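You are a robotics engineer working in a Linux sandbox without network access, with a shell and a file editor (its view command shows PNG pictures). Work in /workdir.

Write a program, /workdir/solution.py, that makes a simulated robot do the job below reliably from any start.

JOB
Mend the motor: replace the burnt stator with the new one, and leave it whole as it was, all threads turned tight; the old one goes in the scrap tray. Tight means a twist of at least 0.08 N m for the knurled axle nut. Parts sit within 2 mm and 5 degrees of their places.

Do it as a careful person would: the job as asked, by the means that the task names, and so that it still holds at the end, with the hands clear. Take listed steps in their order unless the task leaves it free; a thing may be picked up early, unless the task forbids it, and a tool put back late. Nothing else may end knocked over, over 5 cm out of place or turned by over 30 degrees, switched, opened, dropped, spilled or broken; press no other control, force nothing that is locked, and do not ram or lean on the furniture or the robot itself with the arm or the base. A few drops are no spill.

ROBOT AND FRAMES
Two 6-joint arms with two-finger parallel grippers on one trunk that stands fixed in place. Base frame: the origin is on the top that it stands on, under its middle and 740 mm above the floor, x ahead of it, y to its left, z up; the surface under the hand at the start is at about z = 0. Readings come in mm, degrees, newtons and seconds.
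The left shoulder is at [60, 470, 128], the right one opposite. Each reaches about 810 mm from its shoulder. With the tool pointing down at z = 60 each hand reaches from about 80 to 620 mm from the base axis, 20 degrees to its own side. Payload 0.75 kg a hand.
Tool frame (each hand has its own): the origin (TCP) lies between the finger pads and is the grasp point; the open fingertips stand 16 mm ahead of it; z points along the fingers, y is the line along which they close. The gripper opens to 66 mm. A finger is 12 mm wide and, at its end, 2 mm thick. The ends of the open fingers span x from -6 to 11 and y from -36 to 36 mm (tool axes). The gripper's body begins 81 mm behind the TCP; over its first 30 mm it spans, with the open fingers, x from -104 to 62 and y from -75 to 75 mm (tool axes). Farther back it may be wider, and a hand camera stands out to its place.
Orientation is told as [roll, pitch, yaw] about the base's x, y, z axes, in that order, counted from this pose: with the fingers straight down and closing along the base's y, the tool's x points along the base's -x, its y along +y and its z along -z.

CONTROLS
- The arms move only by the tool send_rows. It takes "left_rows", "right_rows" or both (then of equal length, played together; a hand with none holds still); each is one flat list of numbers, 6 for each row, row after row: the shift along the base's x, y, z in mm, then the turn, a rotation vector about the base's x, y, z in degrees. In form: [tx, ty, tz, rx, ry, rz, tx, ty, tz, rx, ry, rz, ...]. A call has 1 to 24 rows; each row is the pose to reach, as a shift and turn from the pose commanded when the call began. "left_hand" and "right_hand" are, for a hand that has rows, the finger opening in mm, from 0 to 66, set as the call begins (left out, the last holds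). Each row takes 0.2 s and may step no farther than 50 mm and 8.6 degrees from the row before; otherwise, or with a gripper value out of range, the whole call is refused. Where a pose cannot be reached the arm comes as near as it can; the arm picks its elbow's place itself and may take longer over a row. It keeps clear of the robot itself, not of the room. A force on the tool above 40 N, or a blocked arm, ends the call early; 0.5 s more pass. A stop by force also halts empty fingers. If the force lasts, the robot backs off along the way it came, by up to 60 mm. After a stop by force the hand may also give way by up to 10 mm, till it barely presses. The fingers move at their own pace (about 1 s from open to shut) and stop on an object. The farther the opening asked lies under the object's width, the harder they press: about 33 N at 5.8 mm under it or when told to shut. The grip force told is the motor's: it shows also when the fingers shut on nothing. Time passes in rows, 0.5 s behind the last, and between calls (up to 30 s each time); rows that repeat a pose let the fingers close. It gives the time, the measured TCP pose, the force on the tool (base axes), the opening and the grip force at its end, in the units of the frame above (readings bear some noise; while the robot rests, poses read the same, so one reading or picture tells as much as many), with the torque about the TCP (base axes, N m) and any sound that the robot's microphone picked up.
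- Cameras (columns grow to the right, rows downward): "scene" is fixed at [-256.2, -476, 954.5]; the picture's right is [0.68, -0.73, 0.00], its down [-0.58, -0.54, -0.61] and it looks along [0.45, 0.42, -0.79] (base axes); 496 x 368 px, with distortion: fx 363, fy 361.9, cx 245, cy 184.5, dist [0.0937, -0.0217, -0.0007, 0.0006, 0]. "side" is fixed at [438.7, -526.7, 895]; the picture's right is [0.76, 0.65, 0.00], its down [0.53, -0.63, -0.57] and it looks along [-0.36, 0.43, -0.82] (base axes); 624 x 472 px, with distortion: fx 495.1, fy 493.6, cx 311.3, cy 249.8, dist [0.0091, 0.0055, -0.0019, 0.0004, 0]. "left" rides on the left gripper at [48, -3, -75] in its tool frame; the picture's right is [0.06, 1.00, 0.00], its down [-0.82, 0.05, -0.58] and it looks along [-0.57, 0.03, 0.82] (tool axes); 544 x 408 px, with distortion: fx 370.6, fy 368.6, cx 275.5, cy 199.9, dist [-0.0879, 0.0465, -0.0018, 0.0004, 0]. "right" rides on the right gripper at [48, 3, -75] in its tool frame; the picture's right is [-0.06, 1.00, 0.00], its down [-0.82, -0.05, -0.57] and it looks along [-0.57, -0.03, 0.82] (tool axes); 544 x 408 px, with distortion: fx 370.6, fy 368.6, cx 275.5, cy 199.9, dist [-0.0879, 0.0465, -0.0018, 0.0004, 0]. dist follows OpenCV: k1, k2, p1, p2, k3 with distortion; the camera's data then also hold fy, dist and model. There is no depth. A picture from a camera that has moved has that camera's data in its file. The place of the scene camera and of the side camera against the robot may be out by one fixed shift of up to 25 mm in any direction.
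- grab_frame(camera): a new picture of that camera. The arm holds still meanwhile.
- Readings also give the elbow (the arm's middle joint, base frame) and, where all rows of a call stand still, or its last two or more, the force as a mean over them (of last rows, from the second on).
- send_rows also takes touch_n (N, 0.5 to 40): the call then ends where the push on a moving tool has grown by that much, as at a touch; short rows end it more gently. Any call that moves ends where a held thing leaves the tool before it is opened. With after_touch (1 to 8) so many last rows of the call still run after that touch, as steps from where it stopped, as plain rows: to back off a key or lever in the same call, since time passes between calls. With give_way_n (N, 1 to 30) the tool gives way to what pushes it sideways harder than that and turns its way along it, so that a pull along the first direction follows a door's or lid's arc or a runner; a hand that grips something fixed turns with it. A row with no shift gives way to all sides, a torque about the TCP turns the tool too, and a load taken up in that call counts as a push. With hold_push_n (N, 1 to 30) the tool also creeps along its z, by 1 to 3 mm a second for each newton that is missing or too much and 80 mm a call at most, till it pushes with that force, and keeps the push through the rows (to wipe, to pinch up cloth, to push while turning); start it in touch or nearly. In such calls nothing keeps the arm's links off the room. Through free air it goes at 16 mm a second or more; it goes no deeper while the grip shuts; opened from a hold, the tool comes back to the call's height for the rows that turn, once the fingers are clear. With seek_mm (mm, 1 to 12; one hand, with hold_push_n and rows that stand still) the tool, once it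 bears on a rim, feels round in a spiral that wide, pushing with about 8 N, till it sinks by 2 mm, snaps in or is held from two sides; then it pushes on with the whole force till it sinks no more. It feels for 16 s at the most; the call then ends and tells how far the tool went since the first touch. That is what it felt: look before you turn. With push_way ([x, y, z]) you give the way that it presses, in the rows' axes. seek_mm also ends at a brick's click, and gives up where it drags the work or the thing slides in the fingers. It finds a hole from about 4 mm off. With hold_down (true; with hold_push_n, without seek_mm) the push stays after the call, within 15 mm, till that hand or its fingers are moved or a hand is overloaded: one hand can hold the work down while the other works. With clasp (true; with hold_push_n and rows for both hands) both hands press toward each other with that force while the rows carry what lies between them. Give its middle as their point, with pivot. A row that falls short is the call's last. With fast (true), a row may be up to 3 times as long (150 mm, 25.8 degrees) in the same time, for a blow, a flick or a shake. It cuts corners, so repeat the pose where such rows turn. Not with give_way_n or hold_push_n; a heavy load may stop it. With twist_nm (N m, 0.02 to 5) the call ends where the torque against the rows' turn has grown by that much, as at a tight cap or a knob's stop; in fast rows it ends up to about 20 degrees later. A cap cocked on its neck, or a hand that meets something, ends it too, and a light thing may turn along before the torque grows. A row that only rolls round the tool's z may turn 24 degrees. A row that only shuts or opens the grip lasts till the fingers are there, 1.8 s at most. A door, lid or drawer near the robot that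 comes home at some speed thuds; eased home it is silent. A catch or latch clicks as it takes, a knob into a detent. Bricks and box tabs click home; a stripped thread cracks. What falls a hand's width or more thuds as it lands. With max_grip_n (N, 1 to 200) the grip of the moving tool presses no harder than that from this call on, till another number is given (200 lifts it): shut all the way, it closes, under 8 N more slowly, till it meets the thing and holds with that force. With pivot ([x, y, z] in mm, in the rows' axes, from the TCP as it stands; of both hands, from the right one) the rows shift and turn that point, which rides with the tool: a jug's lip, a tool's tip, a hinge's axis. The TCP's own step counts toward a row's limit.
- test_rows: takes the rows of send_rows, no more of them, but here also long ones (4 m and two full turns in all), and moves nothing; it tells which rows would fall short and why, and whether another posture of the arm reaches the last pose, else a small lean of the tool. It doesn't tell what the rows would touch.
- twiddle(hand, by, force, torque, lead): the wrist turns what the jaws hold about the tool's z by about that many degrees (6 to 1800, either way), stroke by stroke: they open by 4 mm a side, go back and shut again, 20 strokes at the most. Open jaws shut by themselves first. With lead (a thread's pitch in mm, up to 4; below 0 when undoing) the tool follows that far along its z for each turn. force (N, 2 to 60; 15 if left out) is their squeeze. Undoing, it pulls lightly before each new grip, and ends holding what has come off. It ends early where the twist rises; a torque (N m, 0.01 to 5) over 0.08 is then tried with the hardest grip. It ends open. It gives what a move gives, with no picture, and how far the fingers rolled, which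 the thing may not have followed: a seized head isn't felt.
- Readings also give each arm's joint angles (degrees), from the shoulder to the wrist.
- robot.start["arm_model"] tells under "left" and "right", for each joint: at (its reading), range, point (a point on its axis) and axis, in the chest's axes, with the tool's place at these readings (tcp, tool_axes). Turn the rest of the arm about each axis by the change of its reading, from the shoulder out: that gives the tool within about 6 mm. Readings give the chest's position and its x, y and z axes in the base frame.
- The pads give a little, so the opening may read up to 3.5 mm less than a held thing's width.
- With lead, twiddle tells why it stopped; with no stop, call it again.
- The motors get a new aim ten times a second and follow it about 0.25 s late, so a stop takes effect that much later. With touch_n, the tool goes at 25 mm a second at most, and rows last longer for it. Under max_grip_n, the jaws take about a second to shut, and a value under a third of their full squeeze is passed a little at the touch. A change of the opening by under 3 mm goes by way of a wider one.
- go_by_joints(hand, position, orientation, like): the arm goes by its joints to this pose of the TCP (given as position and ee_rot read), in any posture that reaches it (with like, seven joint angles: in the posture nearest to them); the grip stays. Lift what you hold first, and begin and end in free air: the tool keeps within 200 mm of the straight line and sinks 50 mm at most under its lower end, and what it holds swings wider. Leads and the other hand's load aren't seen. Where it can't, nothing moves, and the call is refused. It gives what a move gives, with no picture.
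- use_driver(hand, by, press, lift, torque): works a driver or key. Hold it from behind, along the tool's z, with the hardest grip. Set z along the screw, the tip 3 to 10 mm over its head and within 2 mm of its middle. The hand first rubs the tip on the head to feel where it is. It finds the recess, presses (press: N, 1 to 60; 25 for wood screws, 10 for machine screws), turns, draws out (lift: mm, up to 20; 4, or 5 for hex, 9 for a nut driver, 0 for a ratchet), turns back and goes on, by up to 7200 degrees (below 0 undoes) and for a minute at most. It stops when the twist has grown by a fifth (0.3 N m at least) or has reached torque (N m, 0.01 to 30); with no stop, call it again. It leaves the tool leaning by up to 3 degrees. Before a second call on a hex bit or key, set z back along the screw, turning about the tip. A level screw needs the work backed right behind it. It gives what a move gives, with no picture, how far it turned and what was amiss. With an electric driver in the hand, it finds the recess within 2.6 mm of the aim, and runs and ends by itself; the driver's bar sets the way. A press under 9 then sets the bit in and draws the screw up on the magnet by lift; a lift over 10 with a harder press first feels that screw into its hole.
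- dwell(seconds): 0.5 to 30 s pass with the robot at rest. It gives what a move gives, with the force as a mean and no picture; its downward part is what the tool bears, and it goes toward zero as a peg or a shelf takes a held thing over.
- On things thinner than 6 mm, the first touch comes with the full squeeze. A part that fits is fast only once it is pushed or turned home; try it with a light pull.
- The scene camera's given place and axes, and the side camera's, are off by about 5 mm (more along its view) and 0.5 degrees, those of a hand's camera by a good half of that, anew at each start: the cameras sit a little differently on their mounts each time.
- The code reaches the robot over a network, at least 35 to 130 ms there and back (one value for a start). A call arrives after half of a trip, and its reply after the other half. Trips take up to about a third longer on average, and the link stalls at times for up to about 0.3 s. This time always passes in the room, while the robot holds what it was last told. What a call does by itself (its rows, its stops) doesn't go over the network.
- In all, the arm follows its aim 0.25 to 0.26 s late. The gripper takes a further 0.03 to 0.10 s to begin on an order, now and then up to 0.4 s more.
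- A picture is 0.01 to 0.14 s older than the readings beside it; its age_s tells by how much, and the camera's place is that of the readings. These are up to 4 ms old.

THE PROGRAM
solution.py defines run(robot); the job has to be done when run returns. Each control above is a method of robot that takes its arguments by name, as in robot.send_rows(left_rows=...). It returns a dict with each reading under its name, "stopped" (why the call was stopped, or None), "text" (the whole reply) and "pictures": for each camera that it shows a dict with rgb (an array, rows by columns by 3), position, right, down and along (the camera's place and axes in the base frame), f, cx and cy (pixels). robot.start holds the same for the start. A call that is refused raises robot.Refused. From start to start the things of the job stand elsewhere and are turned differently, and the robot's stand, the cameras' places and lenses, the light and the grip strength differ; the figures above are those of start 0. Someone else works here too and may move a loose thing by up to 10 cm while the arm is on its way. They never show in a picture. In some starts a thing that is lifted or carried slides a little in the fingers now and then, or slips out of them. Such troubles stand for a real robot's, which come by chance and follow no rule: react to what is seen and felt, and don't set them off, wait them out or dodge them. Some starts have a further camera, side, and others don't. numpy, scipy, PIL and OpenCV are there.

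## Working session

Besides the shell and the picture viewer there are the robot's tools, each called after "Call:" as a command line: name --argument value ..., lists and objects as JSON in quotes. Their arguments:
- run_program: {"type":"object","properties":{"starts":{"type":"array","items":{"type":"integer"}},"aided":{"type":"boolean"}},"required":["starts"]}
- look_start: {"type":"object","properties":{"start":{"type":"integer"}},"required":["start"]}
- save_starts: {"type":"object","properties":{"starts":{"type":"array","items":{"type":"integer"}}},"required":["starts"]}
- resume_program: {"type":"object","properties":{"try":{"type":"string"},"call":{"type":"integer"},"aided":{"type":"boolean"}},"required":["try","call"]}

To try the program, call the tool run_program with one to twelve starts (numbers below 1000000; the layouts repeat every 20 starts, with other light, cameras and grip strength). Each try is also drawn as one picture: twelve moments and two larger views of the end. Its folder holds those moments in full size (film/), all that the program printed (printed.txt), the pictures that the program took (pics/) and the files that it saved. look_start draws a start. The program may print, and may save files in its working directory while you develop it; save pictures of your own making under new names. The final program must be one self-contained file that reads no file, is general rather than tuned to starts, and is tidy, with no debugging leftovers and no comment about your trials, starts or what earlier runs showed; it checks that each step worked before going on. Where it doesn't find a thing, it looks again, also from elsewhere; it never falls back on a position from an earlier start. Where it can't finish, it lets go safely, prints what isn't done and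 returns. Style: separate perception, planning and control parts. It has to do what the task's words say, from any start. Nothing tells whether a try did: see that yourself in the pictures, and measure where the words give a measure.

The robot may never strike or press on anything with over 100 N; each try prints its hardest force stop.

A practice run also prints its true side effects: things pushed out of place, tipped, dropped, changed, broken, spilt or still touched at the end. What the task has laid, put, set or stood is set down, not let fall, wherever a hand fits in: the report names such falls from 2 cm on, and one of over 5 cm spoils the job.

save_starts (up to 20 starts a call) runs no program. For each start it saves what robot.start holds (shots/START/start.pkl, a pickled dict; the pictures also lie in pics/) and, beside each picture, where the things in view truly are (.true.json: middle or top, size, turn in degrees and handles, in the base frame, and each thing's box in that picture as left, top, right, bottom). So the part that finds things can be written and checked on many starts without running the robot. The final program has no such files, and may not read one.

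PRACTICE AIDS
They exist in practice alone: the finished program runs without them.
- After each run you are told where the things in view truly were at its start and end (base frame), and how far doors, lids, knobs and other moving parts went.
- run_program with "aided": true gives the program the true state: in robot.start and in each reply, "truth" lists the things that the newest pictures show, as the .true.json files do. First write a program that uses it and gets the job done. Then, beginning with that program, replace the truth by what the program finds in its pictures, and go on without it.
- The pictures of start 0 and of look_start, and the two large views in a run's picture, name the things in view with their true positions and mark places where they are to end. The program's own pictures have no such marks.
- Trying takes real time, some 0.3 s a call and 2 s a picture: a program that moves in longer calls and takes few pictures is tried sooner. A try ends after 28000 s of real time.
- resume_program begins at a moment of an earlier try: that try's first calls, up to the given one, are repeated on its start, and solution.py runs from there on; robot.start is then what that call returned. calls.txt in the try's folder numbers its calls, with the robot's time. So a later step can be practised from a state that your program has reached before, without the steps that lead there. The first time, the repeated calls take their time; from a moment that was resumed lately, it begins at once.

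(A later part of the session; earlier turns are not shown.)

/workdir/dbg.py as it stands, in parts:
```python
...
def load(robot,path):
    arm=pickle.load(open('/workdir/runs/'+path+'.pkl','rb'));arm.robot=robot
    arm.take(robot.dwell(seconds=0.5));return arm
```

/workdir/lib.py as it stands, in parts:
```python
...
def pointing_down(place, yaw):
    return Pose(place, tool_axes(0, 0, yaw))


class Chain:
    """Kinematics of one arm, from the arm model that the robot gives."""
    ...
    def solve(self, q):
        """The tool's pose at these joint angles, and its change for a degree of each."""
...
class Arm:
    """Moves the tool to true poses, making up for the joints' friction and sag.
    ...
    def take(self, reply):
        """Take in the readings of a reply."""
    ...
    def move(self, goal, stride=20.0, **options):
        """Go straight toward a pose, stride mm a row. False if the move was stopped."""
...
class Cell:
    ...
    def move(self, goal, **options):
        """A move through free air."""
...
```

```bash
cd /workdir && cat src/d_ground.py src/e_plan.py wrap.py dev_solution.py calls.py build.sh
```

```text
# =============================================================================
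# Perception: what lies where on the table
# =============================================================================

CELL = 3.0
TRAY = (120.0, 90.0, 24.0)


def grid(low, high, z=0.0):
    x, y = np.meshgrid(np.arange(low[0], high[0], CELL), np.arange(low[1], high[1], CELL), indexing="ij")
    return np.dstack([x, y, np.full_like(x, z)])


def in_box(points, pose, length, width):
    local = np.abs(pose.inverse().apply(points))
    return (local[..., 0] <= length / 2) & (local[..., 1] <= width / 2)


def patches(view, colour, z):
    """The patches of a colour in a view, as their places on the level z and their areas."""
    mask = (colour(cv2.GaussianBlur(view.rgb, (0, 0), 0.8)) & ~view.blocked).astype(np.uint8)
    mask = cv2.morphologyEx(mask, cv2.MORPH_CLOSE, np.ones((5, 5), np.uint8))
    _, _, stats, centres = cv2.connectedComponentsWithStats(mask)
    large = np.flatnonzero(stats[1:, cv2.CC_STAT_AREA] >= 12) + 1
    places = view.on_level(centres[large], z) if len(large) else []
    return [(place, stats[k, cv2.CC_STAT_AREA] / view.scale(place) ** 2) for k, place in zip(large, places)]


def find_box(views, colour, size, z, near, reach, margin=3.0):
    """The best place for a box of a colour on the level z, within reach of a point.

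    Returns its pose on the table and a score, which is 1 for a whole box seen clear of others.
    """
    extent = np.hypot(*size) / 2 + margin + 12
    points = grid(near - reach - extent, near + reach + extent, z)
    total, count = 0.0, 0.0
    for view in views:
        pixels = view.project(points)
        shown = view.shows(pixels)
        total, count = total + shown * np.where(colour(view.colours(pixels)), 1, -1), count + shown
    evidence = (total / np.maximum(count, 1)).astype(np.float32)
    half = np.ceil(extent / CELL) * CELL
    window = grid((-half, -half), (half + 1, half + 1))
    allowed = np.linalg.norm((points - near)[..., :2], axis=-1) <= reach
    best = None, -1.0
    for yaw in np.arange(0, 180, 3):
        inside, gap, rim = (in_box(window, upright([0, 0, 0], yaw), size[0] + 2 * more, size[1] + 2 * more)
                            for more in (0, margin, margin + 10))
        kernel = (inside / inside.sum() - (rim & ~gap) / (rim & ~gap).sum()) / 2
        score = np.where(allowed, cv2.filter2D(evidence, -1, kernel, borderType=cv2.BORDER_CONSTANT), -1)
        if score.max() > best[1]:
            best = upright(points.reshape(-1, 3)[score.argmax()] * [1, 1, 0], yaw), float(score.max())
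    return best


def find_stand(view):
    """The stand's pose and its score: a plate that lies under the purple bell."""
    found = [find_box([view], is_not_mat, (2 * PLATE[0], 2 * PLATE[1]), 4, place, 35)
             for place, area in patches(view, is_purple, BELL.seat + 18) if 150 < area < 2500]
    return max(found, key=lambda match: match[1], default=(None, 0.0))


def find_tray(views, near, reach):
    return find_box(views, is_red, TRAY[:2], 18, near, reach)


def likely_places(view, part, level=0.0):
    """Places where a view shows a patch of the part's colour and size with mat around it.

    The mat tells the parts from their likenesses on the leaflet.
    """
    largest, least_mat = {NUT: (1.1, 0.6), BURNT: (2.6, 0.6)}.get(part, (2.6, 0.35))
    for place, area in patches(view, part.colour, level + 0.82 * part.height):
        if 0.2 < area / (np.pi * part.radius ** 2) < largest:
            ring = view.project(place + [heading(a) * (part.radius + 10) for a in range(0, 360, 10)])
            colours = view.colours(ring)[view.shows(ring)]
            if len(colours) >= 12 and np.mean(is_mat(colours)) > least_mat:
                yield place * [1, 1, 0] + UP * level


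def find_standing(view, part, near):
    """The poses in which a view seems to show a part standing on the table."""
    if part is PROPELLER:
        guess, score = find_box([view], is_pale, (190, 12), 6, near, 350, margin=12)
        guesses = [guess] if score > 0.4 else []
    else:
        guesses = [upright(place) for place in likely_places(view, part)]
    fits = [fit_standing(view, part, guess, 12 if part is PROPELLER else 5) for guess in guesses]
    return [pose for pose in fits if pose is not None]


class Ground:
    """A map of where the mat is bare."""

    LOW, HIGH = np.array([-150.0, -660.0]), np.array([600.0, 240.0])

    def __init__(self):
        self.points = grid(self.LOW, self.HIGH)
        self.bare = np.zeros(self.points.shape[:2], bool)

    def note(self, view):
        """Take in a view. Only steep rays mark a place as taken, since tall things hide much."""
        pixels = view.project(self.points)
        shown, mat = view.shows(pixels), is_mat(view.colours(pixels))
        steep = unit(view.pose.p - self.points)[..., 2] > 0.88
        self.bare = np.where(shown & (mat | steep), mat, self.bare)


# =============================================================================
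# Planning
# =============================================================================

CARRY = 165.0                # height of the fingertips between places
WORK_YAW = 90.0              # the hand's yaw at the motor, which gives the best view of the stand
# Places of the hand, each with its yaw, from which its camera sees all that it can reach.
SURVEY = [(330, -470, 315, 80), (220, -350, 315, 100), (60, -290, 315, 90), (70, -170, 300, 80), (250, -200, 300, 100)]


def hand_at(point, yaw, offset=TIP[0]):
    """The tool pointing down with its fingertips at a point, which lies offset along the tool's x."""
    axes = tool_axes(0, 0, yaw)
    return Pose(point - axes @ [offset, 0, TIP_Z], axes)


def hand_yaw(tool):
    return wrap(tool.yaw + 180)


def carrying(hold, place, yaw):
    """The tool's pose, at about this yaw, that stands a held part upright at a place."""
    axes = tool_axes(0, 0, yaw)
    axis = axes @ hold.R[:, 2]
    axes = turn(unit(np.cross(axis, UP)) * np.degrees(np.arccos(np.clip(axis[2], -1, 1)))) @ axes
    return Pose(place - axes @ hold.p, axes)


def hand_outline(opening):
    """Points on the fingers and points on the gripper's body, in the tool's frame."""
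    fingers = [[x, side * min(opening / 2 + 2.6 + 0.42 * s, 75), TIP_Z - s] for side in (-1, 1)
               for s in (0, 12, 25, 45, 70) for x in (TIP_X[0] + 0.21 * s, TIP_X[1] - 0.35 * s)]
    body = [[x, y, -81] for x in np.linspace(-104, 62, 9) for y in np.linspace(-75, 75, 8)]
    camera = [[x, y, -62] for x in (35, 55, 75) for y in (-22, 0, 22)]
    return np.array(fingers), np.array(body + camera)


class Space:
    """How much room there is, at several heights, over each place of the table.

    What is neither bare mat nor a known thing is taken to rise away from the robot, as the leaflet does.
    """

    LEVELS = np.array([0, 9, 27, 42, 75, 95, 125, 155, 200])

    def __init__(self, ground, shoulder, stand, motor, tray, parts, cleared=()):
        """motor lists the parts on the axle; parts and cleared give poses on the table, to avoid or to ignore."""
        self.shoulder, self.stand, self.points = shoulder, stand, ground.points
        things = [(self.disc(shoulder, 112), 15), (self.disc(shoulder, 70), 300), (self.disc([0, 0], 58), 110),
                  (self.box(upright([-90, 0, 0]), 150, 64), 300),
                  (self.box(stand, 2 * PLATE[0] + 4, 2 * PLATE[1] + 4), 8), (self.box(stand, 150, 70), 40),
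                  (self.disc(stand.p, 23), 94), (self.disc(stand.p, 10), 136 if NUT in motor else AXLE_TIP + 2),
                  (self.box(tray, TRAY[0] + 6, TRAY[1] + 6) & ~self.box(tray, TRAY[0] - 16, TRAY[1] - 16), TRAY[2])]
        things += [(self.footprint(part, pose), part.height) for part, pose in parts.items()]
        if PROPELLER in motor:
            things.append((self.footprint(PROPELLER, stand), 103))
        self.tray = self.box(tray, TRAY[0] + 16, TRAY[1] + 16)
        known = np.any([mask for mask, _ in things] + [self.tray]
                       + [self.footprint(part, pose, 8) for part, pose in cleared], 0)
        bare = cv2.morphologyEx(ground.bare.astype(np.uint8), cv2.MORPH_OPEN, np.ones((5, 5), np.uint8)) > 0
        rows = np.arange(len(bare))[:, None]
        last_bare = np.maximum.accumulate(np.where(bare | known, rows, -1), 0)
        height = np.where(bare | known, 0.0, 5 + 1.4 * CELL * (rows - last_bare) * (last_bare >= 0))
        for mask, top in things:
            height = np.maximum(height, mask * top)
        self.distance = np.array([CELL * cv2.distanceTransform((height <= z).astype(np.uint8), cv2.DIST_L2, 5)
                                  for z in self.LEVELS])

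    def disc(self, centre, radius):
        return np.linalg.norm(self.points[..., :2] - centre[:2], axis=-1) <= radius

    def box(self, pose, length, width):
        return in_box(self.points, pose, length, width)

    def footprint(self, part, pose, margin=2):
        if part is PROPELLER:
            return self.box(pose, 228 + 2 * margin, 24 + 2 * margin)
        return self.disc(pose.p, part.radius + margin)

    def cells(self, points):
        index = np.round((points[..., :2] - Ground.LOW) / CELL).astype(int)
        return tuple(np.moveaxis(np.clip(index, 0, np.array(self.tray.shape) - 1), -1, 0))

    def room(self, points):
        """The least distance from a set of points (the last axis but one) to anything as high as they are."""
        level = np.maximum(np.searchsorted(self.LEVELS, points[..., 2] - 3, "right") - 1, 0)
        return self.distance[(level,) + self.cells(points)].min(-1)

    def hand_score(self, part, places, yaw):
        """How well the hand fits around a part at each place, with this yaw; below 0 it does not."""
        hand = hand_at(UP * part.hold, yaw)
        fingers, body = (self.room(places[:, None] + hand.apply(points)) for points in hand_outline(part.opening))
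        away = places - self.shoulder
        wrist = np.abs(wrap(np.degrees(np.arctan2(away[:, 1], away[:, 0])) - yaw))
        score = np.minimum(2.5 * fingers, np.minimum(body, 30)) - 1
        return np.where(wrist < 160, score, -100)

    def best_yaw(self, part, place, yaws=range(-90, 270, 15)):
        """The yaw of the hand, among these, that leaves the most room to grip a part."""
        return max(yaws, key=lambda yaw: self.hand_score(part, place[None], yaw)[0] - 0.03 * abs(yaw - WORK_YAW))

    def parking(self, part):
        """A free place near the stand to set a part down, as its pose with the hand's yaw."""
        reach = np.linalg.norm((self.points - self.shoulder)[..., :2], axis=-1)
        usable = (reach > 190) & (reach < 480) & (self.distance[0] > 15) & ~self.tray
        places = self.points[::3, ::3][usable[::3, ::3]]
        if not len(places):
            raise Trouble("there is no free place on the table")
        sweep = 114 if part is PROPELLER else 45
        way = self.stand.p + (places[:, None] - self.stand.p) * np.linspace(0.3, 1, 6)[:, None] + UP * (CARRY - 5)
        base = np.minimum(self.room(way) - sweep, 30) - 0.04 * np.linalg.norm(places - self.stand.p, axis=-1)
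        best = -np.inf, None
        for yaw in range(0, 181, 15):
            line = np.linspace(-106, 106, 15) if part is PROPELLER else np.zeros(1)
            free = self.room(places[:, None] + line[:, None] * heading(yaw)) - max(part.radius, 12)
            score = (base + 1.5 * np.minimum(free, 38) + self.hand_score(part, places, yaw)
                     - 100 * (free < 10) - 0.06 * abs(yaw - WORK_YAW))
            if score.max() > best[0]:
                best = score.max(), upright(places[score.argmax()], yaw)
        return best[1]
"""dev wrapper: logs calls, pictures and truth"""
import sys; sys.path.insert(0,'/workdir')
import pickle,numpy as np,lib,traceback,time,copy
from lib import *
np.set_printoptions(linewidth=200,suppress=True,precision=1)
KEY={'new':STATOR,'purple':BELL,'long':PROPELLER,'red':BEARING,'knurl':NUT,'burnt':BURNT}
class Rec:
    def __init__(s,robot):
        s.robot=robot;s.start=robot.start;s.Refused=robot.Refused;s.log=[];s.job=None;s.n=0;s.t=robot.start['time_s'];s.truth=None;s.views=[]
    def stack(s):
        return '/'.join(f.name for f in traceback.extract_stack() if f.filename.endswith('lib.py') and f.name not in('run','carry_out','play','remove','install','__init__'))
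    def __getattr__(s,name):
        def f(**k):
            r=getattr(s.robot,name)(**k);s.n+=1;s.t=r.get('time_s',s.t)
            if r.get('truth') is not None and name=='grab_frame': s.truth=r['truth']
            extra=r['text'].split('1.0]]')[-1].strip().replace('\n',' | ') if name!='grab_frame' else ''
            j=s.job;held=j.held.name[:6] if j and j.held else ''
            if r.get('stopped') or (extra and name!='grab_frame' and 'truth' not in extra[:12]): print('  !',s.n,s.t,s.stack(),held,r.get('stopped'),extra[:200])
            s.log.append(dict(n=s.n,name=name,where=s.stack(),held=held,reply={a:b for a,b in r.items() if a not in('pictures','truth')},args=k,
               tip=(j.calibration.tool(j.arm.chain.inverse(Pose(r['right_position'],tool_axes(*r['right_ee_rot'])),np.array(r['right_joint angles'])[Chain.JOINTS])).apply(TIP) if j and name=='send_rows' else None),stand=j.stand.p if j else None))
            return r
        return f
def tp(rec,part):
    for t in rec.truth or []:
        if 'centre' in t and KEY.get(t['name'].split()[0].replace('knurled','knurl')) is part: return t
def hook(rec):
    oi=Job.__init__
    def init(s,r): oi(s,r);rec.job=s
    Job.__init__=init
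    ol=Arm.look
    def look(s):
        v=ol(s);j=rec.job
        rec.views.append(dict(n=rec.n,tag='%d %s'%(rec.n,rec.stack()),view=v,truth=rec.truth,held=j.held and j.held.name,hold0=j.hold,job=j))
        return v
    Arm.look=look
    oc=Cell.look
    def clook(s,landmark=None):
        v=oc(s,landmark);L=rec.views[-1];L.update(hold=s.hold if s.held else None,tool=s.arm.tool,stand=s.stand,state=s.calibration.state.copy(),eye=s.calibration.eye(),loose={k.name:p for k,p in s.loose.items()})
        for t in rec.truth or []:
            if t['name'][:5] in('purpl','knurl','burnt') and 'centre' in t and t['centre'][2]>60 and not hasattr(rec,'axle'): rec.axle=np.array(t['centre'])*[1,1,0]
        if s.held and tp(rec,s.held) and hasattr(rec,'axle'):
            t=tp(rec,s.held);P=s.arm.tool@s.hold;L['err']=P.apply(UP*s.held.height/2)-(s.stand.p-rec.axle)-t['centre'];L['tilt']=(P.lean,t['tilt'])
        return v
    Cell.look=clook
    for cls,name in((Cell,'survey'),(Cell,'search'),(Handler,'take_off'),(Handler,'pick_up'),(Handler,'park'),(Handler,'scrap'),(Handler,'put_on'),(Job,'unscrew'),(Job,'screw_on'),(Arm,'lower')):
        def mk(f,name):
            def g(s,*a,**k):
                r=f(s,*a,**k);j=rec.job
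                msg='%s %s n%d t%.0f'%(name,a[0].name if a and isinstance(a[0],Part) else '',rec.n,rec.t)
                if name=='lower': msg='   lower rest %.1f off %s F %s'%(r,s.tool.step_to(a[0])[:2],s.force)
                elif j.held: L=rec.views[-1];msg+=' hold %s lean %.1f err %s tilt %s w %.1f'%(j.hold.p,j.hold.lean,L.get('err'),np.array(L.get('tilt',0)),j.arm.opening)
                print(msg)
                if name!='lower': rec.states[rec.n]=snapshot(j)
                return r
            return g
        setattr(cls,name,mk(getattr(cls,name),name))
    rec.states={}
def snapshot(j):
    a=j.arm;keep=a.robot,j.robot;a.robot=j.robot=None
    class P(pickle.Pickler):
        def persistent_id(s,o): return o.name if isinstance(o,Part) else None
    import io;b=io.BytesIO();P(b).dump(j);a.robot,j.robot=keep;return b.getvalue()
def restore(b):
    import io
    class U(pickle.Unpickler):
        def persistent_load(s,n): return {p.name:p for p in KEY.values()}[n]
    return U(io.BytesIO(b)).load()
def main(robot,body=None):
    rec=Rec(robot);hook(rec);t0=time.process_time()
    try: (body or lib.run)(rec)
    finally:
        for L in rec.views:
            L.pop('job',None);L['view'].rgb=np.clip(L['view'].rgb,0,255).astype(np.uint8)
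        pickle.dump(rec.views,open('log.pkl','wb'));pickle.dump(rec.log,open('calls.pkl','wb'));pickle.dump(rec.states,open('states.pkl','wb'))
        print('END n%d t%.0f pics %d cpu %.0f'%(rec.n,rec.t,len(rec.views),time.process_time()-t0))
def resume(rec,run,n):
    j=restore(pickle.load(open('/workdir/runs/%s/states.pkl'%run,'rb'))[n]);j.robot=j.arm.robot=rec;rec.job=j;rec.n=n;return j
import sys; sys.path.insert(0,'/workdir')
import wrap
def run(robot): wrap.main(robot)
import sys,pickle,numpy as np,glob
from lib import *
np.set_printoptions(linewidth=200,suppress=True,precision=1,floatmode='fixed')
run=glob.glob('runs/'+sys.argv[1]+'*')[0];a,b=int(sys.argv[2]),int(sys.argv[3]);pat=sys.argv[4] if len(sys.argv)>4 else ''
import re
for c in pickle.load(open(run+'/calls.pkl','rb')):
    if a<=c['n']<=b and re.search(pat,c['where']):
        r=c['reply']
        if c['tip'] is None: print(c['n'],c['where'],c['name']);continue
        print(c['n'],'%.0f'%r['time_s'],'/'.join(c['where'].split('/')[-2:]),c['held'],c['tip']-c['stand'],'y%.0f'%r['right_ee_rot'][2],'w',r['right_grip_width'],'g',r['right_grip_force'],'F',np.array(r['right_force']).round().astype(int),'T',r['right_torque'][2],r.get('stopped') or '')
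cd /workdir; cat src/*.py > lib.py; python3 -c "import lib"
```

```bash
cd /workdir && python3 calls.py 018 36 135; ls runs
```

```text
36 survey/study_motor/look/look grab_frame
37 46 move/move  [  0.1  -3.8 140.4] y90 w 66.2 g 0.1 F [ -1 -12  -2] T -0.02 
38 48 unscrew/grip  [ -0.4  -2.2 140.3] y90 w 31.0 g 0.1 F [ -1 -10  -2] T 0.0 
39 unscrew/look/look grab_frame
40 49 glide/move  [ -0.4  -2.2 128.9] y90 w 31.0 g 0.1 F [1 2 4] T 0.03 
41 50 glide/move  [ -1.5  -1.9 122.2] y90 w 31.0 g 0.1 F [1 1 4] T 0.01 
42 50 glide/move  [ -0.2  -2.4 116.9] y90 w 31.0 g 0.0 F [1 1 5] T 0.03 
43 51 glide/move  [ -0.5  -2.5 113.6] y89 w 31.0 g 0.1 F [0 2 5] T 0.03 
44 52 around_nut/grip  [ -0.6  -2.6 113.1] y89 w 28.1 g 0.0 F [-1 -2  2] T 0.05 
45 54 around_nut/roll  [ -1.1  -1.6 110.9] y-1 w 28.1 g 0.1 F [ -1 -14  -3] T 0.01 
46 55 around_nut/settle  [ -0.7   0.8 116.1] y-1 w 28.1 g 0.0 F [ 0 -1  0] T 0.03 
47 56 around_nut/settle  [ -1.9   0.1 117.0] y-1 w 28.1 g 0.1 F [-1 -8 -3] T -0.02 
48 56 around_nut/settle  [ -2.5   0.1 115.4] y-1 w 28.1 g 0.0 F [2 7 3] T 0.01 
49 58 grip_nut/grip  [ -3.4  -1.0 113.4] y-0 w 16.3 g 30.2 F [1 9 6] T -0.02 
50 61 unscrew/roll  [  2.9  -0.5 113.3] y180 w 16.4 g 30.2 F [2 0 0] T 0.04 
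51 62 around_nut/grip  [  1.0  -1.3 115.1] y-180 w 28.6 g 0.1 F [ -1 -11  -4] T 0.01 
52 65 around_nut/roll  [ -5.2   0.0 115.7] y0 w 28.6 g 0.0 F [ 0 -1  0] T -0.03 
53 66 around_nut/settle  [ -3.4   0.2 115.8] y-0 w 28.6 g 0.1 F [1 2 0] T 0.03 
54 66 around_nut/settle  [ -3.4   0.2 115.9] y-0 w 28.6 g 0.0 F [ 0 -1 -2] T 0.01 
55 67 around_nut/settle  [ -3.4   0.3 116.0] y-0 w 28.6 g 0.0 F [-1 -2 -1] T -0.02 
56 68 around_nut/settle  [ -3.1   1.1 115.7] y-0 w 28.6 g 0.1 F [0 7 3] T -0.03 
57 69 around_nut/settle  [ -2.1  -0.2 115.9] y-0 w 28.6 g 0.1 F [-1  0 -1] T -0.06 
58 71 grip_nut/grip  [ -1.7  -1.0 115.7] y-0 w 16.6 g 29.7 F [-1  2  1] T 0.02 
59 73 unscrew/roll  [  1.1  -0.6 116.0] y180 w 16.6 g 29.7 F [-2 -4  1] T -0.03 
60 74 around_nut/grip  [  0.7  -1.6 116.1] y180 w 28.3 g 0.1 F [-2 -4 -2] T -0.02 
61 77 around_nut/roll  [ -3.0  -2.6 114.4] y-0 w 28.3 g 0.0 F [ 0 -5 -3] T -0.04 
62 78 around_nut/settle  [ -0.6   0.4 114.4] y-1 w 28.3 g 0.1 F [1 2 0] T 0.03 
63 79 around_nut/settle  [ -2.6   0.3 113.8] y-0 w 28.3 g 0.0 F [ 1 10  3] T -0.02 
64 81 grip_nut/grip  [ -3.1  -1.3 113.2] y-0 w 16.6 g 30.1 F [1 2 0] T -0.01 
65 83 unscrew/roll  [  2.7  -0.4 113.8] y180 w 16.6 g 30.1 F [ -1 -14  -2] T -0.02 
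66 86 around_nut/grip  [  1.5  -1.0 113.6] y-180 w 28.4 g 0.0 F [-1 -6 -3] T 0.0 
67 88 around_nut/roll  [ -4.4  -0.6 113.2] y0 w 28.4 g 0.0 F [0 6 2] T 0.03 
68 89 around_nut/settle  [ -2.7  -0.1 113.4] y-1 w 28.4 g 0.1 F [ 1  6 -3] T -0.01 
69 91 grip_nut/grip  [ -2.4  -1.1 113.7] y-1 w 16.3 g 29.7 F [1 7 0] T -0.02 
70 94 unscrew/roll  [  1.9  -0.5 114.2] y179 w 16.3 g 29.2 F [ 0  0 -3] T -0.02 
71 96 around_nut/grip  [  0.5  -1.2 115.0] y180 w 28.4 g 0.0 F [-1  1 -4] T 0.02 
72 98 around_nut/roll  [ -5.7  -1.3 114.5] y-0 w 28.4 g 0.1 F [ 1  6 -2] T 0.03 
73 99 around_nut/settle  [ -3.7   1.1 114.6] y-0 w 28.4 g 0.0 F [ 1 12  3] T -0.02 
74 100 around_nut/settle  [ -1.8   0.8 114.7] y-0 w 28.4 g 0.0 F [ 1 10  1] T 0.0 
75 101 around_nut/settle  [ -2.8  -0.5 113.7] y-0 w 28.4 g 0.1 F [2 9 1] T -0.01 
76 103 grip_nut/grip  [ -2.9  -1.0 113.7] y-0 w 16.5 g 29.7 F [ 1 11 -1] T 0.0 
77 105 unscrew/roll  [  2.2  -0.5 114.0] y179 w 16.5 g 29.4 F [-1 -8 -6] T -0.05 
78 107 around_nut/grip  [  1.4  -2.8 114.1] y179 w 28.1 g 0.0 F [-2 -2 -3] T -0.04 
79 110 around_nut/roll  [ -2.3  -3.3 113.9] y-0 w 28.1 g 0.0 F [1 6 0] T 0.03 
80 111 around_nut/settle  [ -0.7  -2.8 113.8] y-0 w 28.1 g 0.0 F [ 1 -4 -3] T 0.03 
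81 111 around_nut/settle  [ -1.6  -0.2 115.6] y-0 w 28.1 g 0.0 F [ 1 -6 -3] T 0.0 
82 112 around_nut/settle  [ -4.0   2.0 115.7] y-0 w 28.1 g 0.0 F [ 0  2 -1] T 0.03 
83 113 around_nut/settle  [ -4.5   1.5 115.9] y-1 w 28.1 g 0.0 F [-1  0 -2] T 0.0 
84 114 around_nut/settle  [ -2.1   0.5 116.2] y-1 w 28.1 g 0.1 F [0 9 0] T -0.03 
85 116 grip_nut/grip  [ -1.9  -1.0 116.2] y-1 w 16.4 g 29.8 F [-1 -3  0] T 0.01 
86 119 unscrew/roll  [  1.3  -0.5 116.3] y179 w 16.4 g 29.8 F [-1 -6 -3] T -0.03 
87 120 around_nut/grip  [  0.1  -2.0 116.9] y179 w 28.6 g 0.1 F [-1 -7 -4] T -0.03 
88 123 around_nut/roll  [ -4.0  -3.4 116.8] y-0 w 28.6 g 0.0 F [-1 -3 -2] T 0.02 
89 124 around_nut/settle  [ -2.5  -1.9 116.3] y-1 w 28.6 g 0.1 F [2 8 4] T 0.04 
90 124 around_nut/settle  [ -2.8   0.7 114.5] y-1 w 28.6 g 0.2 F [1 8 3] T 0.02 
91 126 grip_nut/grip  [ -3.0  -0.9 113.4] y-1 w 16.2 g 29.2 F [0 5 5] T -0.03 
92 129 unscrew/roll  [  2.4  -0.6 113.6] y179 w 16.2 g 30.2 F [ 0 -6 -2] T 0.0 
93 131 around_nut/grip  [  1.1  -1.0 114.0] y179 w 28.6 g 0.0 F [ 1 -8 -4] T -0.02 
94 134 around_nut/roll  [ -4.6  -0.5 112.5] y-0 w 28.6 g 0.0 F [ 0 -1 -1] T 0.06 
95 134 around_nut/settle  [ -2.2   1.5 114.8] y-1 w 28.6 g 0.1 F [-1 -7 -4] T 0.02 
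96 135 around_nut/settle  [ -1.5   0.6 115.4] y-1 w 28.6 g 0.2 F [ 1  2 -1] T 0.01 
97 136 around_nut/settle  [ -3.2  -0.6 115.3] y-1 w 28.6 g 0.1 F [ 0  2 -1] T -0.01 
98 138 grip_nut/grip  [ -3.3  -0.9 115.4] y-1 w 16.3 g 29.5 F [1 4 0] T 0.05 
99 140 unscrew/roll  [  2.5  -0.6 115.6] y178 w 16.3 g 29.8 F [ 1 -1  1] T -0.03 
100 142 around_nut/grip  [  1.3  -2.1 116.0] y179 w 28.6 g 0.0 F [ 0 -2 -3] T 0.01 
101 144 around_nut/roll  [ -3.8  -2.8 115.2] y-0 w 28.6 g 0.0 F [ 1  2 -1] T -0.02 
102 145 around_nut/settle  [ -2.2  -0.0 115.3] y-1 w 28.6 g 0.1 F [0 3 0] T 0.05 
103 147 grip_nut/grip  [ -1.7  -1.0 115.4] y-1 w 16.2 g 30.3 F [0 2 2] T -0.02 
104 150 unscrew/roll  [  1.2  -0.6 116.0] y179 w 16.2 g 30.4 F [ -2 -13  -5] T -0.05 
105 151 around_nut/grip  [ -0.3  -1.3 117.3] y179 w 28.5 g 0.1 F [-2 -8 -4] T 0.01 
106 154 around_nut/roll  [ -6.4  -3.9 113.7] y-0 w 28.5 g 0.0 F [ 0  2 -2] T -0.02 
107 155 around_nut/settle  [ -2.6  -0.6 113.7] y-1 w 28.5 g 0.2 F [ 1  4 -1] T -0.03 
108 157 grip_nut/grip  [ -1.8  -1.0 113.7] y-1 w 16.6 g 29.8 F [0 4 0] T 0.01 
109 159 unscrew/roll  [  1.4  -0.7 114.4] y179 w 16.6 g 30.4 F [ -3 -12  -7] T -0.02 
110 160 around_nut/grip  [  2.2   1.7 117.8] y180 w 28.3 g 0.1 F [ 0 -7 -4] T 0.0 
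111 163 around_nut/roll  [ -2.7   2.1 118.0] y-0 w 28.3 g 0.1 F [ 0 -2 -2] T 0.01 
112 164 around_nut/settle  [ -1.8   1.3 116.4] y-1 w 28.3 g 0.1 F [ 1 10  3] T 0.05 
113 165 around_nut/settle  [ -2.0   0.3 114.5] y-1 w 28.3 g 0.0 F [1 8 2] T 0.01 
114 167 grip_nut/grip  [ -2.1  -1.0 113.9] y-1 w 16.2 g 30.5 F [1 6 0] T 0.05 
115 169 unscrew/roll  [  1.6  -0.5 114.4] y179 w 16.2 g 30.6 F [-1 -6 -2] T -0.02 
116 170 around_nut/grip  [  0.2  -1.8 114.5] y180 w 28.4 g 0.0 F [-1 -4 -2] T 0.02 
117 173 around_nut/roll  [ -5.2  -2.5 112.9] y-0 w 28.4 g 0.0 F [ 0  2 -1] T 0.03 
118 174 around_nut/settle  [ -2.5  -1.4 114.4] y-1 w 28.4 g 0.1 F [-1 -4 -4] T 0.02 
119 175 around_nut/settle  [ -2.1  -0.6 114.8] y-1 w 28.4 g 0.1 F [ 0 -5 -3] T -0.04 
120 177 grip_nut/grip  [ -1.8  -0.9 115.0] y-1 w 16.4 g 30.0 F [ 1 -7  1] T -0.03 
121 180 unscrew/roll  [  1.4  -0.4 115.2] y179 w 16.5 g 29.9 F [ -2 -13  -1] T -0.03 
122 181 around_nut/grip  [  0.5   1.5 117.6] y-180 w 28.4 g 0.0 F [-1 -8 -4] T -0.04 
123 184 around_nut/roll  [ -3.1   2.8 117.2] y0 w 28.4 g 0.1 F [2 6 1] T 0.0 
124 185 around_nut/settle  [ -2.9  -0.1 113.8] y-0 w 28.4 g 0.0 F [ 0 10  3] T -0.02 
125 187 grip_nut/grip  [ -2.7  -0.9 113.2] y-1 w 16.5 g 30.3 F [ 1 11  5] T 0.02 
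126 189 unscrew/roll  [  2.3  -0.9 115.1] y179 w 16.5 g 29.6 F [ 0 -4  0] T -0.03 
127 191 around_nut/grip  [  1.2  -1.4 115.2] y180 w 28.4 g 0.2 F [-1 -5 -3] T 0.0 
128 194 around_nut/roll  [ -4.2  -2.4 112.9] y-0 w 28.4 g 0.0 F [ 0 -5 -3] T -0.03 
129 195 around_nut/settle  [ -2.2  -0.2 114.8] y-1 w 28.4 g 0.1 F [-1 -6 -4] T 0.01 
130 197 grip_nut/grip  [ -1.6  -0.6 115.1] y-1 w 16.6 g 29.9 F [0 3 0] T 0.01 
131 199 unscrew/roll  [  1.9   2.6 120.1] y179 w 16.6 g 29.5 F [0 1 0] T 0.02 
132 200 around_nut/grip  [  0.9   1.7 120.3] y179 w 28.3 g 0.0 F [-1 -6 -3] T 0.02 
133 203 around_nut/roll  [ -5.1   1.6 118.2] y-0 w 28.3 g 0.0 F [1 1 0] T -0.01 
134 204 around_nut/settle  [ -2.3   0.8 115.5] y-1 w 28.3 g 0.0 F [ 0 -8 -1] T 0.04 
135 206 grip_nut/grip  [ -1.6  -0.9 114.9] y-1 w 3.5 g 30.1 F [ 0 -3  7] T 0.0 
002_start14
003_start11
003_start14
004_start14
005_start14
005_start2
006_start14
007_start11
008_start11
009_start11
010_start11
011_start11
012_start11
013_start11
014_start11
015_start20
015_start21
015_start22
015_start23
015_start24
015_start25
015_start26
015_start27
015_start28
015_start29
016_start31
017_start31
018_start31
```

View /workdir/start0/pics/000_side.png

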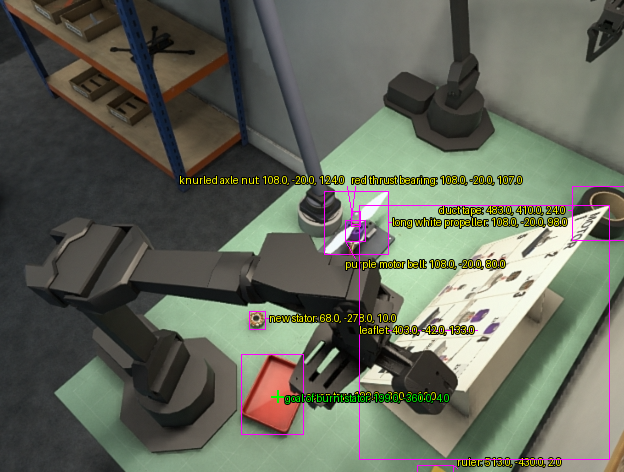

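```bash
cd /workdir && cat jl.py t16.py | head -60; python3 - <<'E'
import pickle,numpy as np,glob
from lib import *
np.set_printoptions(linewidth=200,suppress=True,precision=2,floatmode='fixed')
L=[c for c in pickle.load(open('runs/018_start31/calls.pkl','rb')) if c['name']=='send_rows']
print(L[0]['reply']['text'])
prev=None
for c in L:
    r=c['reply'];q=np.array(r['right_joint angles'])[Chain.JOINTS]
    rows=np.array(c['args']['right_rows']).reshape(-1,6)
    if prev is not None and 44<=c['n']<=100: print(c['n'],c['where'].split('/')[-1].ljust(7),len(rows),rows[-1],'dq',(q-prev[0])[:5],'dp',np.array(r['right_position'])-prev[1],np.array(r['right_force']).round())
    prev=q,np.array(r['right_position'])
E
```

```text
import sys,pickle,numpy as np,glob,re
from lib import *
np.set_printoptions(linewidth=200,suppress=True,precision=2,floatmode='fixed',sign=' ')
def joint_log(run):
    run=glob.glob('runs/'+run+'*')[0];C=pickle.load(open(run+'/calls.pkl','rb'))
    ch=pickle.load(open('sur.pkl','rb'))[0][1].chain
    C=[c for c in C if c['name']=='send_rows' and 'right_rows' in c['args']];out=[]
    for c in C:
        r=c['reply'];q=np.array(r['right_joint angles'])[Chain.JOINTS];fine=ch.inverse(Pose(r['right_position'],tool_axes(*r['right_ee_rot'])),q)
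        out.append((c,fine))
    return ch,out
if __name__=='__main__':
    ch,L=joint_log(sys.argv[1]);a,b=int(sys.argv[2]),int(sys.argv[3])
    if 'aim' not in L[0][0]:
        st=pickle.load(open('shots/11/start.pkl','rb'));cmd=pointing_down(st['right_position'],0)
    last=None
    for c,q in L:
        if 'aim' in c: aim=c['aim']
        else: cmd=cmd.nudged(np.array(c['args']['right_rows'][-6:]));aim=ch.inverse(cmd,q)
        if a<=c['n']<=b: print(c['n'],c['where'].split('/')[-1].ljust(6),'daim',(aim-last[0])[:5],'dq',(q-last[1])[:5],'lag',(aim-q)[:5],np.array(c['reply']['right_force']).round())
        last=aim,q
from jl import *
ch,L=joint_log('018')
cmd=pointing_down([0,0,0],0);P=[]
for c,q in L: cmd=cmd.nudged(np.array(c['args']['right_rows'][-6:]));P.append(cmd)
off=np.mean([ch.forward(q).p-p.p for (c,q),p in zip(L,P)],0);print(off)
lag=[];tau=[];n=[]
for (c,q),p in zip(L,P):
    aim=ch.inverse(p.moved(off),q);J=ch.solve(q)[1];r=c['reply']
    t=np.degrees(J[:3].T)@np.array(r['right_force'])/1000+J[3:].T@np.array(r['right_torque'])
    lag.append(aim-q);tau.append(-t);n.append(c['n'])
lag=np.array(lag);tau=np.array(tau);n=np.array(n);m=n>=40
for j in range(6):
    A=np.c_[tau[m,j],np.ones(m.sum())];k=np.linalg.lstsq(A,lag[m,j],rcond=None)[0];r=lag[m,j]-A@k
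    print(j,'deg/Nm',k,'lag sd %.2f tau sd %.2f res sd %.2f'%(lag[m,j].std(),tau[m,j].std(),r.std()),'autocorr',np.array([np.corrcoef(r[:-d],r[d:])[0,1] for d in(1,2,3,6)]))
for i in np.flatnonzero((n>=44)&(n<=62)|(n>=124)&(n<=133)): print(n[i],L[i][0]['where'].split('/')[-1].ljust(6),'y%4.0f'%L[i][0]['reply']['right_ee_rot'][2],'lag',lag[i][:5],'tau',tau[i][:5])
time_s: 1.4
left_position: [300.3, 470.3, 325.9]
left_ee_rot: [0.0, 0.4, -0.2]
left_force: [0.0, 1.0, 0.9]
left_mean force: [0.69, 0.66, 0.41]
left_torque: [0.01, 0.01, -0.03]
left_grip_width: 65.9
left_grip_force: 0.1
left_joint angles: [-0.1, -19.2, 0.0, 90.8, 0.0, 108.9, -0.3]
left_elbow: [17.2, 470.7, 430.7]
right_position: [266.8, -322.8, 351.1]
right_ee_rot: [-0.3, 0.3, 0.0]
right_force: [-1.3, -0.6, -2.4]
right_mean force: [-1.78, -0.53, -2.14]
right_torque: [0.18, -0.18, 0.01]
right_grip_width: 66.2
right_grip_force: 0.1
right_joint angles: [35.5, -15.1, 0.0, 82.0, -0.1, 113.5, 35.4]
right_elbow: [43.3, -483.2, 432.9]
right joints allow a turn about the tool's z of: [140.0, -210.0]
chest position: [-0.1, -0.0, 127.8]
chest axes: [[1.0, 0.0, 0.0], [0.0, 1.0, 0.0], [0.0, 0.0, 1.0]]
44 grip    4 [ 0.00  0.00  0.00  0.00 -0.00  0.00] dq [-0.10  0.00  0.10  0.20 -0.10] dp [ 0.00 -0.10 -0.50] [-1.00 -2.00  2.00]
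45 roll    5 [ -0.04  -0.03   0.00  -2.35   0.52 -89.82] dq [ 0.00  0.20  0.10 -0.60  0.20] dp [ 2.10 -1.10 -2.20] [ -1.00 -14.00  -3.00]
46 settle  1 [ 0.02  3.50 11.42  1.02 -0.07  0.13] dq [ 0.00  0.10 -1.10 -0.10  0.80] dp [0.30 2.20 5.20] [ 0.00 -1.00  0.00]
47 settle  1 [-1.74 -1.66  0.64 -0.26  0.47  0.49] dq [ 0.00  0.00 -0.20  0.30  0.40] dp [-1.10 -0.60  0.90] [-1.00 -8.00 -3.00]
48 settle  1 [-0.71 -1.30 -3.81 -0.06  0.16  0.28] dq [ 0.10  0.00  0.30  0.10 -0.40] dp [-0.60  0.00 -1.60] [2.00 7.00 3.00]
49 grip    6 [ 0.00  0.00  0.00  0.00 -0.00 -0.00] dq [ 0.00 -0.10  0.50  0.20 -0.20] dp [-0.80 -1.00 -2.00] [1.00 9.00 6.00]
50 roll    9 [   0.01    0.07    0.00   -6.49    3.12 -179.45] dq [-0.40  0.00  0.00  0.40 -0.10] dp [1.40 0.00 0.00] [ 2.00 -0.00 -0.00]
51 grip    4 [ 0.44 -0.02  0.02  0.02  0.16 -0.16] dq [ 0.00  0.00 -0.30  0.50  0.70] dp [-1.70 -0.80  1.80] [ -1.00 -11.00  -4.00]
52 roll    11 [ -1.68  -0.70   0.08   7.90  -2.94 179.36] dq [ 0.20  0.00 -0.20  0.10 -0.30] dp [-1.20  1.80  0.50] [ 0.00 -1.00 -0.00]
53 settle  1 [ 1.18  2.04  1.51  0.48 -1.11  0.06] dq [ 0.20  0.00  0.00 -1.00 -0.10] dp [1.50 0.10 0.10] [1.00 2.00 0.00]
54 settle  1 [ 1.23  0.12  0.77  0.02 -0.25  0.19] dq [ 0.10  0.00  0.00 -0.10  0.00] dp [-0.10  0.00  0.10] [-0.00 -1.00 -2.00]
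55 settle  1 [ 1.51 -0.05  0.40  0.04  0.13 -0.24] dq [0.00 0.00 0.00 0.00 0.00] dp [0.00 0.10 0.10] [-1.00 -2.00 -1.00]
56 settle  1 [ 0.59 -1.75 -3.33 -0.31  0.09 -0.13] dq [-0.10  0.00  0.00  0.00 -0.20] dp [ 0.30  0.80 -0.30] [0.00 7.00 3.00]
57 settle  1 [ 0.53 -0.91  1.33 -0.34  0.08  0.01] dq [-0.10  0.00  0.00  0.00  0.30] dp [ 1.00 -1.30  0.20] [-1.00 -0.00 -1.00]
58 grip    6 [ 0.00  0.00  0.00  0.00  0.00 -0.00] dq [ 0.00  0.00  0.00 -0.20  0.20] dp [ 0.40 -0.70 -0.20] [-1.00  2.00  1.00]
59 roll    9 [   0.01    0.07    0.00   -5.48    2.35 -179.41] dq [-0.20  0.00  0.00  1.00  0.00] dp [-1.90 -0.10  0.40] [-2.00 -4.00  1.00]
60 grip    4 [-1.93  0.24  0.07  0.07  0.56 -0.10] dq [-0.10  0.00  0.00  0.20  0.40] dp [-0.30 -0.90  0.10] [-2.00 -4.00 -2.00]
61 roll    11 [ -0.99  -0.73   0.03   7.65  -2.27 179.25] dq [ 0.00  0.00  0.30 -0.20 -0.40] dp [ 1.20 -0.50 -1.80] [-0.00 -5.00 -3.00]
62 settle  1 [ 1.53  3.08 -0.40  0.88 -1.09  0.04] dq [ 0.10  0.00  0.00 -0.80 -0.80] dp [2.20 2.80 0.00] [1.00 2.00 0.00]
63 settle  1 [-2.43 -1.36 -0.07 -0.45  0.16  0.36] dq [ 0.30  0.00  0.10 -0.10  0.00] dp [-2.00 -0.10 -0.60] [ 1.00 10.00  3.00]
64 grip    6 [ 0.00  0.00  0.00 -0.00 -0.00  0.00] dq [0.00 0.00 0.10 0.00 0.20] dp [-0.60 -1.50 -0.60] [ 1.00  2.00 -0.00]
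65 roll    9 [   0.01    0.07    0.00   -5.23    3.29 -179.20] dq [-0.20  0.10 -0.20  0.30  0.20] dp [0.90 0.40 0.60] [ -1.00 -14.00  -2.00]
66 grip    4 [ 0.82 -0.07  0.01  0.01  0.11 -0.17] dq [0.00 0.00 0.00 0.30 0.30] dp [-1.10 -0.60 -0.10] [-1.00 -6.00 -3.00]
67 roll    11 [ -1.04  -0.75   0.02   6.03  -3.03 179.14] dq [ 0.20  0.00  0.00 -0.20 -0.30] dp [-0.90  0.90 -0.50] [0.00 6.00 2.00]
68 settle  1 [ 2.10  0.98  9.60  1.59 -0.84 -0.15] dq [ 0.00  0.00  0.10 -0.40 -0.20] dp [1.50 0.40 0.20] [ 1.00  6.00 -3.00]
69 grip    6 [ 0.00  0.00  0.00  0.00 -0.00 -0.00] dq [ 0.20 -0.10  0.00 -0.40  0.10] dp [ 0.20 -0.90  0.20] [ 1.00  7.00 -0.00]
70 roll    11 [  -0.45   -0.44   -0.02   -3.91    7.47 -179.54] dq [-0.30 -0.10  0.10  0.60 -0.10] dp [-0.50  0.10  0.60] [-0.00  0.00 -3.00]
71 grip    4 [-0.74  0.09  0.02  0.02  0.21 -0.03] dq [ 0.00  0.00 -0.10  0.40  0.40] dp [-1.30 -0.70  0.90] [-1.00  1.00 -4.00]
72 roll    11 [ -1.72  -0.53   0.03   5.37  -7.09 179.66] dq [ 0.20 -0.10  0.20 -0.10 -0.30] dp [-1.30  0.30 -0.60] [ 1.00  6.00 -2.00]
73 settle  1 [ 3.98  1.40 -4.64 -0.01 -0.56 -0.05] dq [ 0.10  0.00  0.00 -0.60 -0.80] dp [1.90 2.20 0.10] [ 1.00 12.00  3.00]
74 settle  1 [ 1.07 -1.47 -1.80 -0.53  0.09 -0.19] dq [-0.20  0.00  0.10 -0.10  0.00] dp [ 1.90 -0.20  0.10] [ 1.00 10.00  1.00]
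75 settle  1 [-1.75 -0.80 -0.63 -0.30  0.34  0.12] dq [-0.10 -0.10  0.20  0.30  0.20] dp [-0.90 -1.30 -1.00] [2.00 9.00 1.00]
76 grip    6 [ 0.00  0.00  0.00 -0.00  0.00  0.00] dq [0.00 0.00 0.00 0.00 0.00] dp [-0.10 -0.40  0.00] [ 1.00 11.00 -1.00]
77 roll    9 [   0.01    0.07    0.00   -5.74    4.26 -179.44] dq [-0.30  0.00 -0.10  0.70  0.10] dp [0.30 0.10 0.40] [-1.00 -8.00 -6.00]
78 grip    4 [ 0.03  0.03  0.05  0.04  0.36 -0.30] dq [0.00 0.00 0.00 0.20 0.60] dp [-0.70 -2.20  0.10] [-2.00 -2.00 -3.00]
79 roll    11 [ -0.62  -1.44   0.01   7.29  -3.82 179.59] dq [-0.10  0.00  0.10 -0.20 -0.10] dp [ 1.20  0.00 -0.30] [1.00 6.00 0.00]
80 settle  1 [ 0.90  4.24  2.36  1.04 -1.06 -0.04] dq [ 0.20  0.00 -0.10 -0.90 -0.20] dp [ 1.30  0.40 -0.10] [ 1.00 -4.00 -3.00]
81 settle  1 [-1.92  2.59  1.19  0.60 -0.01 -0.08] dq [ 0.20  0.00 -0.30  0.00 -0.20] dp [-0.90  2.40  1.80] [ 1.00 -6.00 -3.00]
82 settle  1 [-1.03 -1.40 -1.22 -0.29  0.49  0.03] dq [ 0.20  0.00  0.00  0.20 -0.40] dp [-2.40  2.10  0.10] [ 0.00  2.00 -1.00]
83 settle  1 [ 1.97 -2.01 -0.52 -0.57 -0.06 -0.24] dq [0.00 0.00 0.00 0.20 0.20] dp [-0.40 -0.50  0.20] [-1.00  0.00 -2.00]
84 settle  1 [ 1.71 -1.47 -0.09 -0.33  0.09  0.30] dq [-0.30  0.00  0.00  0.00  0.10] dp [ 2.40 -0.90  0.30] [-0.00  9.00  0.00]
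85 grip    6 [ 0.00  0.00  0.00 -0.00 -0.00 -0.00] dq [ 0.00  0.00  0.00 -0.20  0.40] dp [ 0.20 -1.40  0.00] [-1.00 -3.00 -0.00]
86 roll    11 [ -0.00  -0.06  -0.00   5.98  -4.57 179.80] dq [-0.10  0.00 -0.10  0.90  0.10] dp [-1.60  0.10  0.30] [-1.00 -6.00 -3.00]
87 grip    4 [-2.03 -0.15  0.07 -0.05  0.59 -0.19] dq [-0.10  0.00 -0.10  0.20  0.60] dp [-1.10 -1.50  0.60] [-1.00 -7.00 -4.00]
88 roll    11 [ -1.12  -1.84   0.01   8.32  -3.58 179.76] dq [ 0.00  0.00  0.10 -0.20  0.10] dp [ 0.80 -0.80 -0.30] [-1.00 -3.00 -2.00]
89 settle  1 [ 1.22  0.54 -3.72  0.31 -1.19  0.06] dq [ 0.20  0.00  0.10 -0.80 -0.50] dp [ 1.30  1.30 -0.50] [2.00 8.00 4.00]
90 settle  1 [-0.51  1.85 -1.16  0.60  0.06  0.11] dq [ 0.20  0.00  0.30 -0.10 -1.10] dp [-0.30  2.40 -1.80] [1.00 8.00 3.00]
91 grip    6 [0.00 0.00 0.00 0.00 0.00 0.00] dq [ 0.00 -0.10  0.20  0.00  0.20] dp [-0.20 -1.50 -1.10] [0.00 5.00 5.00]
92 roll    9 [   0.01    0.07    0.00   -5.27    5.61 -179.62] dq [-0.30 -0.10  0.20  0.40 -0.20] dp [ 0.50 -0.10  0.30] [ 0.00 -6.00 -2.00]
93 grip    4 [ 0.63 -0.04  0.03  0.03  0.24 -0.29] dq [ 0.00  0.00 -0.10  0.30  0.30] dp [-1.20 -0.40  0.40] [ 1.00 -8.00 -4.00]
94 roll    11 [ -0.97   0.05   0.04   6.43  -5.78 179.74] dq [ 0.20  0.00  0.30 -0.10 -0.70] dp [-0.70  0.90 -1.50] [ 0.00 -1.00 -1.00]
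95 settle  1 [ 2.41  2.95  5.02  0.66 -0.69  0.28] dq [ 0.00  0.00 -0.50 -0.50  0.00] dp [2.20 1.80 2.30] [-1.00 -7.00 -4.00]
96 settle  1 [-0.70 -2.61 -1.09 -0.60  0.20 -0.08] dq [ 0.00  0.00  0.00 -0.20  0.30] dp [ 0.60 -0.80  0.50] [ 1.00  2.00 -1.00]
97 settle  1 [-1.23 -0.65 -0.07 -0.17  0.34 -0.17] dq [0.00 0.00 0.00 0.30 0.40] dp [-1.60 -1.10 -0.10] [-0.00  2.00 -1.00]
98 grip    6 [ 0.00  0.00  0.00 -0.00 -0.00  0.00] dq [0.00 0.00 0.00 0.00 0.10] dp [-0.10 -0.30  0.10] [ 1.00  4.00 -0.00]
99 roll    9 [   0.01    0.07    0.00   -6.39    5.47 -179.53] dq [-0.40  0.00  0.00  0.60  0.00] dp [ 1.00 -0.10  0.40] [ 1.00 -1.00  1.00]
100 grip    4 [ 0.64 -0.04  0.04  0.02  0.30 -0.64] dq [ 0.00  0.00 -0.10  0.30  0.40] dp [-1.10 -1.40  0.40] [ 0.00 -2.00 -3.00]
```

```bash
cd /workdir && cat > solution.py <<'E'
import sys; sys.path.insert(0,'/workdir')
import numpy as np,lib
from lib import *
np.set_printoptions(linewidth=200,suppress=True,precision=2,floatmode='fixed',sign=' ')
def run(robot):
    a=Arm(robot,'right');a.move(pointing_down([110,-60,230],0));a.move(pointing_down([110,-60,200],0),stride=6)
    q0=a.q.copy();p0=a.reading.p.copy();out=[]
    def show(tag,r):
        a.take(r);J=a.chain.solve(a.q)[1]
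        t=np.degrees(J[:3].T)@np.array(r['right_force'])/1000+J[3:].T@np.array(r['right_torque'])
        out.append('%-8s %5.1f q %s p %s tau %s'%(tag,r['time_s'],(a.q-q0)[:5],a.reading.p-p0,-t[:5]))
    def send(tag,row,n=1): show(tag,robot.send_rows(right_rows=[float(x) for k in range(n) for x in np.array(row)*(k+1)/n]))
    for i in range(3): send('zero',[0]*6)
    show('dwell',robot.dwell(seconds=5))
    for ang in(90,90,-90,-90,180,-180,180,-180):
        send('roll%d'%ang,[0,0,0,0,0,ang*0.999],9);send('zero',[0]*6);send('zero',[0]*6)
    for d in(2,2,2,2,2,2,-2,-2,-2,-2,-2,-2):
        send('z%d'%d,[0,0,d,0,0,0]);send('zero',[0]*6)
    open('o.txt','w').write('\n'.join(out))
E
```

```text
(no output)
```

Call:
run_program --starts '[31]'

```text
start 31: the program ran to its end; ended at 63 s after 54 calls; force stops 0; side effects: none; picture: runs/019_start31/film.png
truly, at the start (base frame, mm): new stator middle [195.0, -160.0, 10.0], turned -29.0 degrees; purple motor bell middle [108.0, -20.0, 80.0], turned -90.0 degrees; long white propeller middle [108.0, -20.0, 98.0], turned -90.0 degrees; red thrust bearing middle [108.0, -20.0, 107.0], turned -90.0 degrees; knurled axle nut middle [108.0, -20.0, 124.0], turned -90.0 degrees; scrap tray top [73.0, -202.0, 4.0], turned 26.0 degrees; duct tape middle [483.0, 410.0, 24.0], turned -60.0 degrees; scrap tray middle [73.0, -202.0, 12.0], turned 26.0 degrees; leaflet middle [416.0, -23.0, 133.0], turned -82.0 degrees; ruler middle [513.0, -430.0, 2.0], turned -84.0 degrees
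truly, at the end (base frame, mm): new stator middle [195.0, -160.0, 10.0], turned -29.0 degrees; purple motor bell middle [108.0, -20.0, 80.0], turned -90.0 degrees; long white propeller middle [108.0, -20.0, 98.0], turned -90.0 degrees; red thrust bearing middle [108.0, -20.0, 107.0], turned -90.0 degrees; knurled axle nut middle [108.0, -20.0, 124.0], turned -90.0 degrees; burnt stator middle [108.0, -20.0, 76.0], turned -90.0 degrees; scrap tray top [73.0, -202.0, 4.0], turned 26.0 degrees; scrap tray middle [73.0, -202.0, 12.0], turned 26.0 degrees; leaflet middle [416.0, -23.0, 133.0], turned -82.0 degrees; duct tape middle [483.0, 410.0, 24.0], turned -60.0 degrees
```

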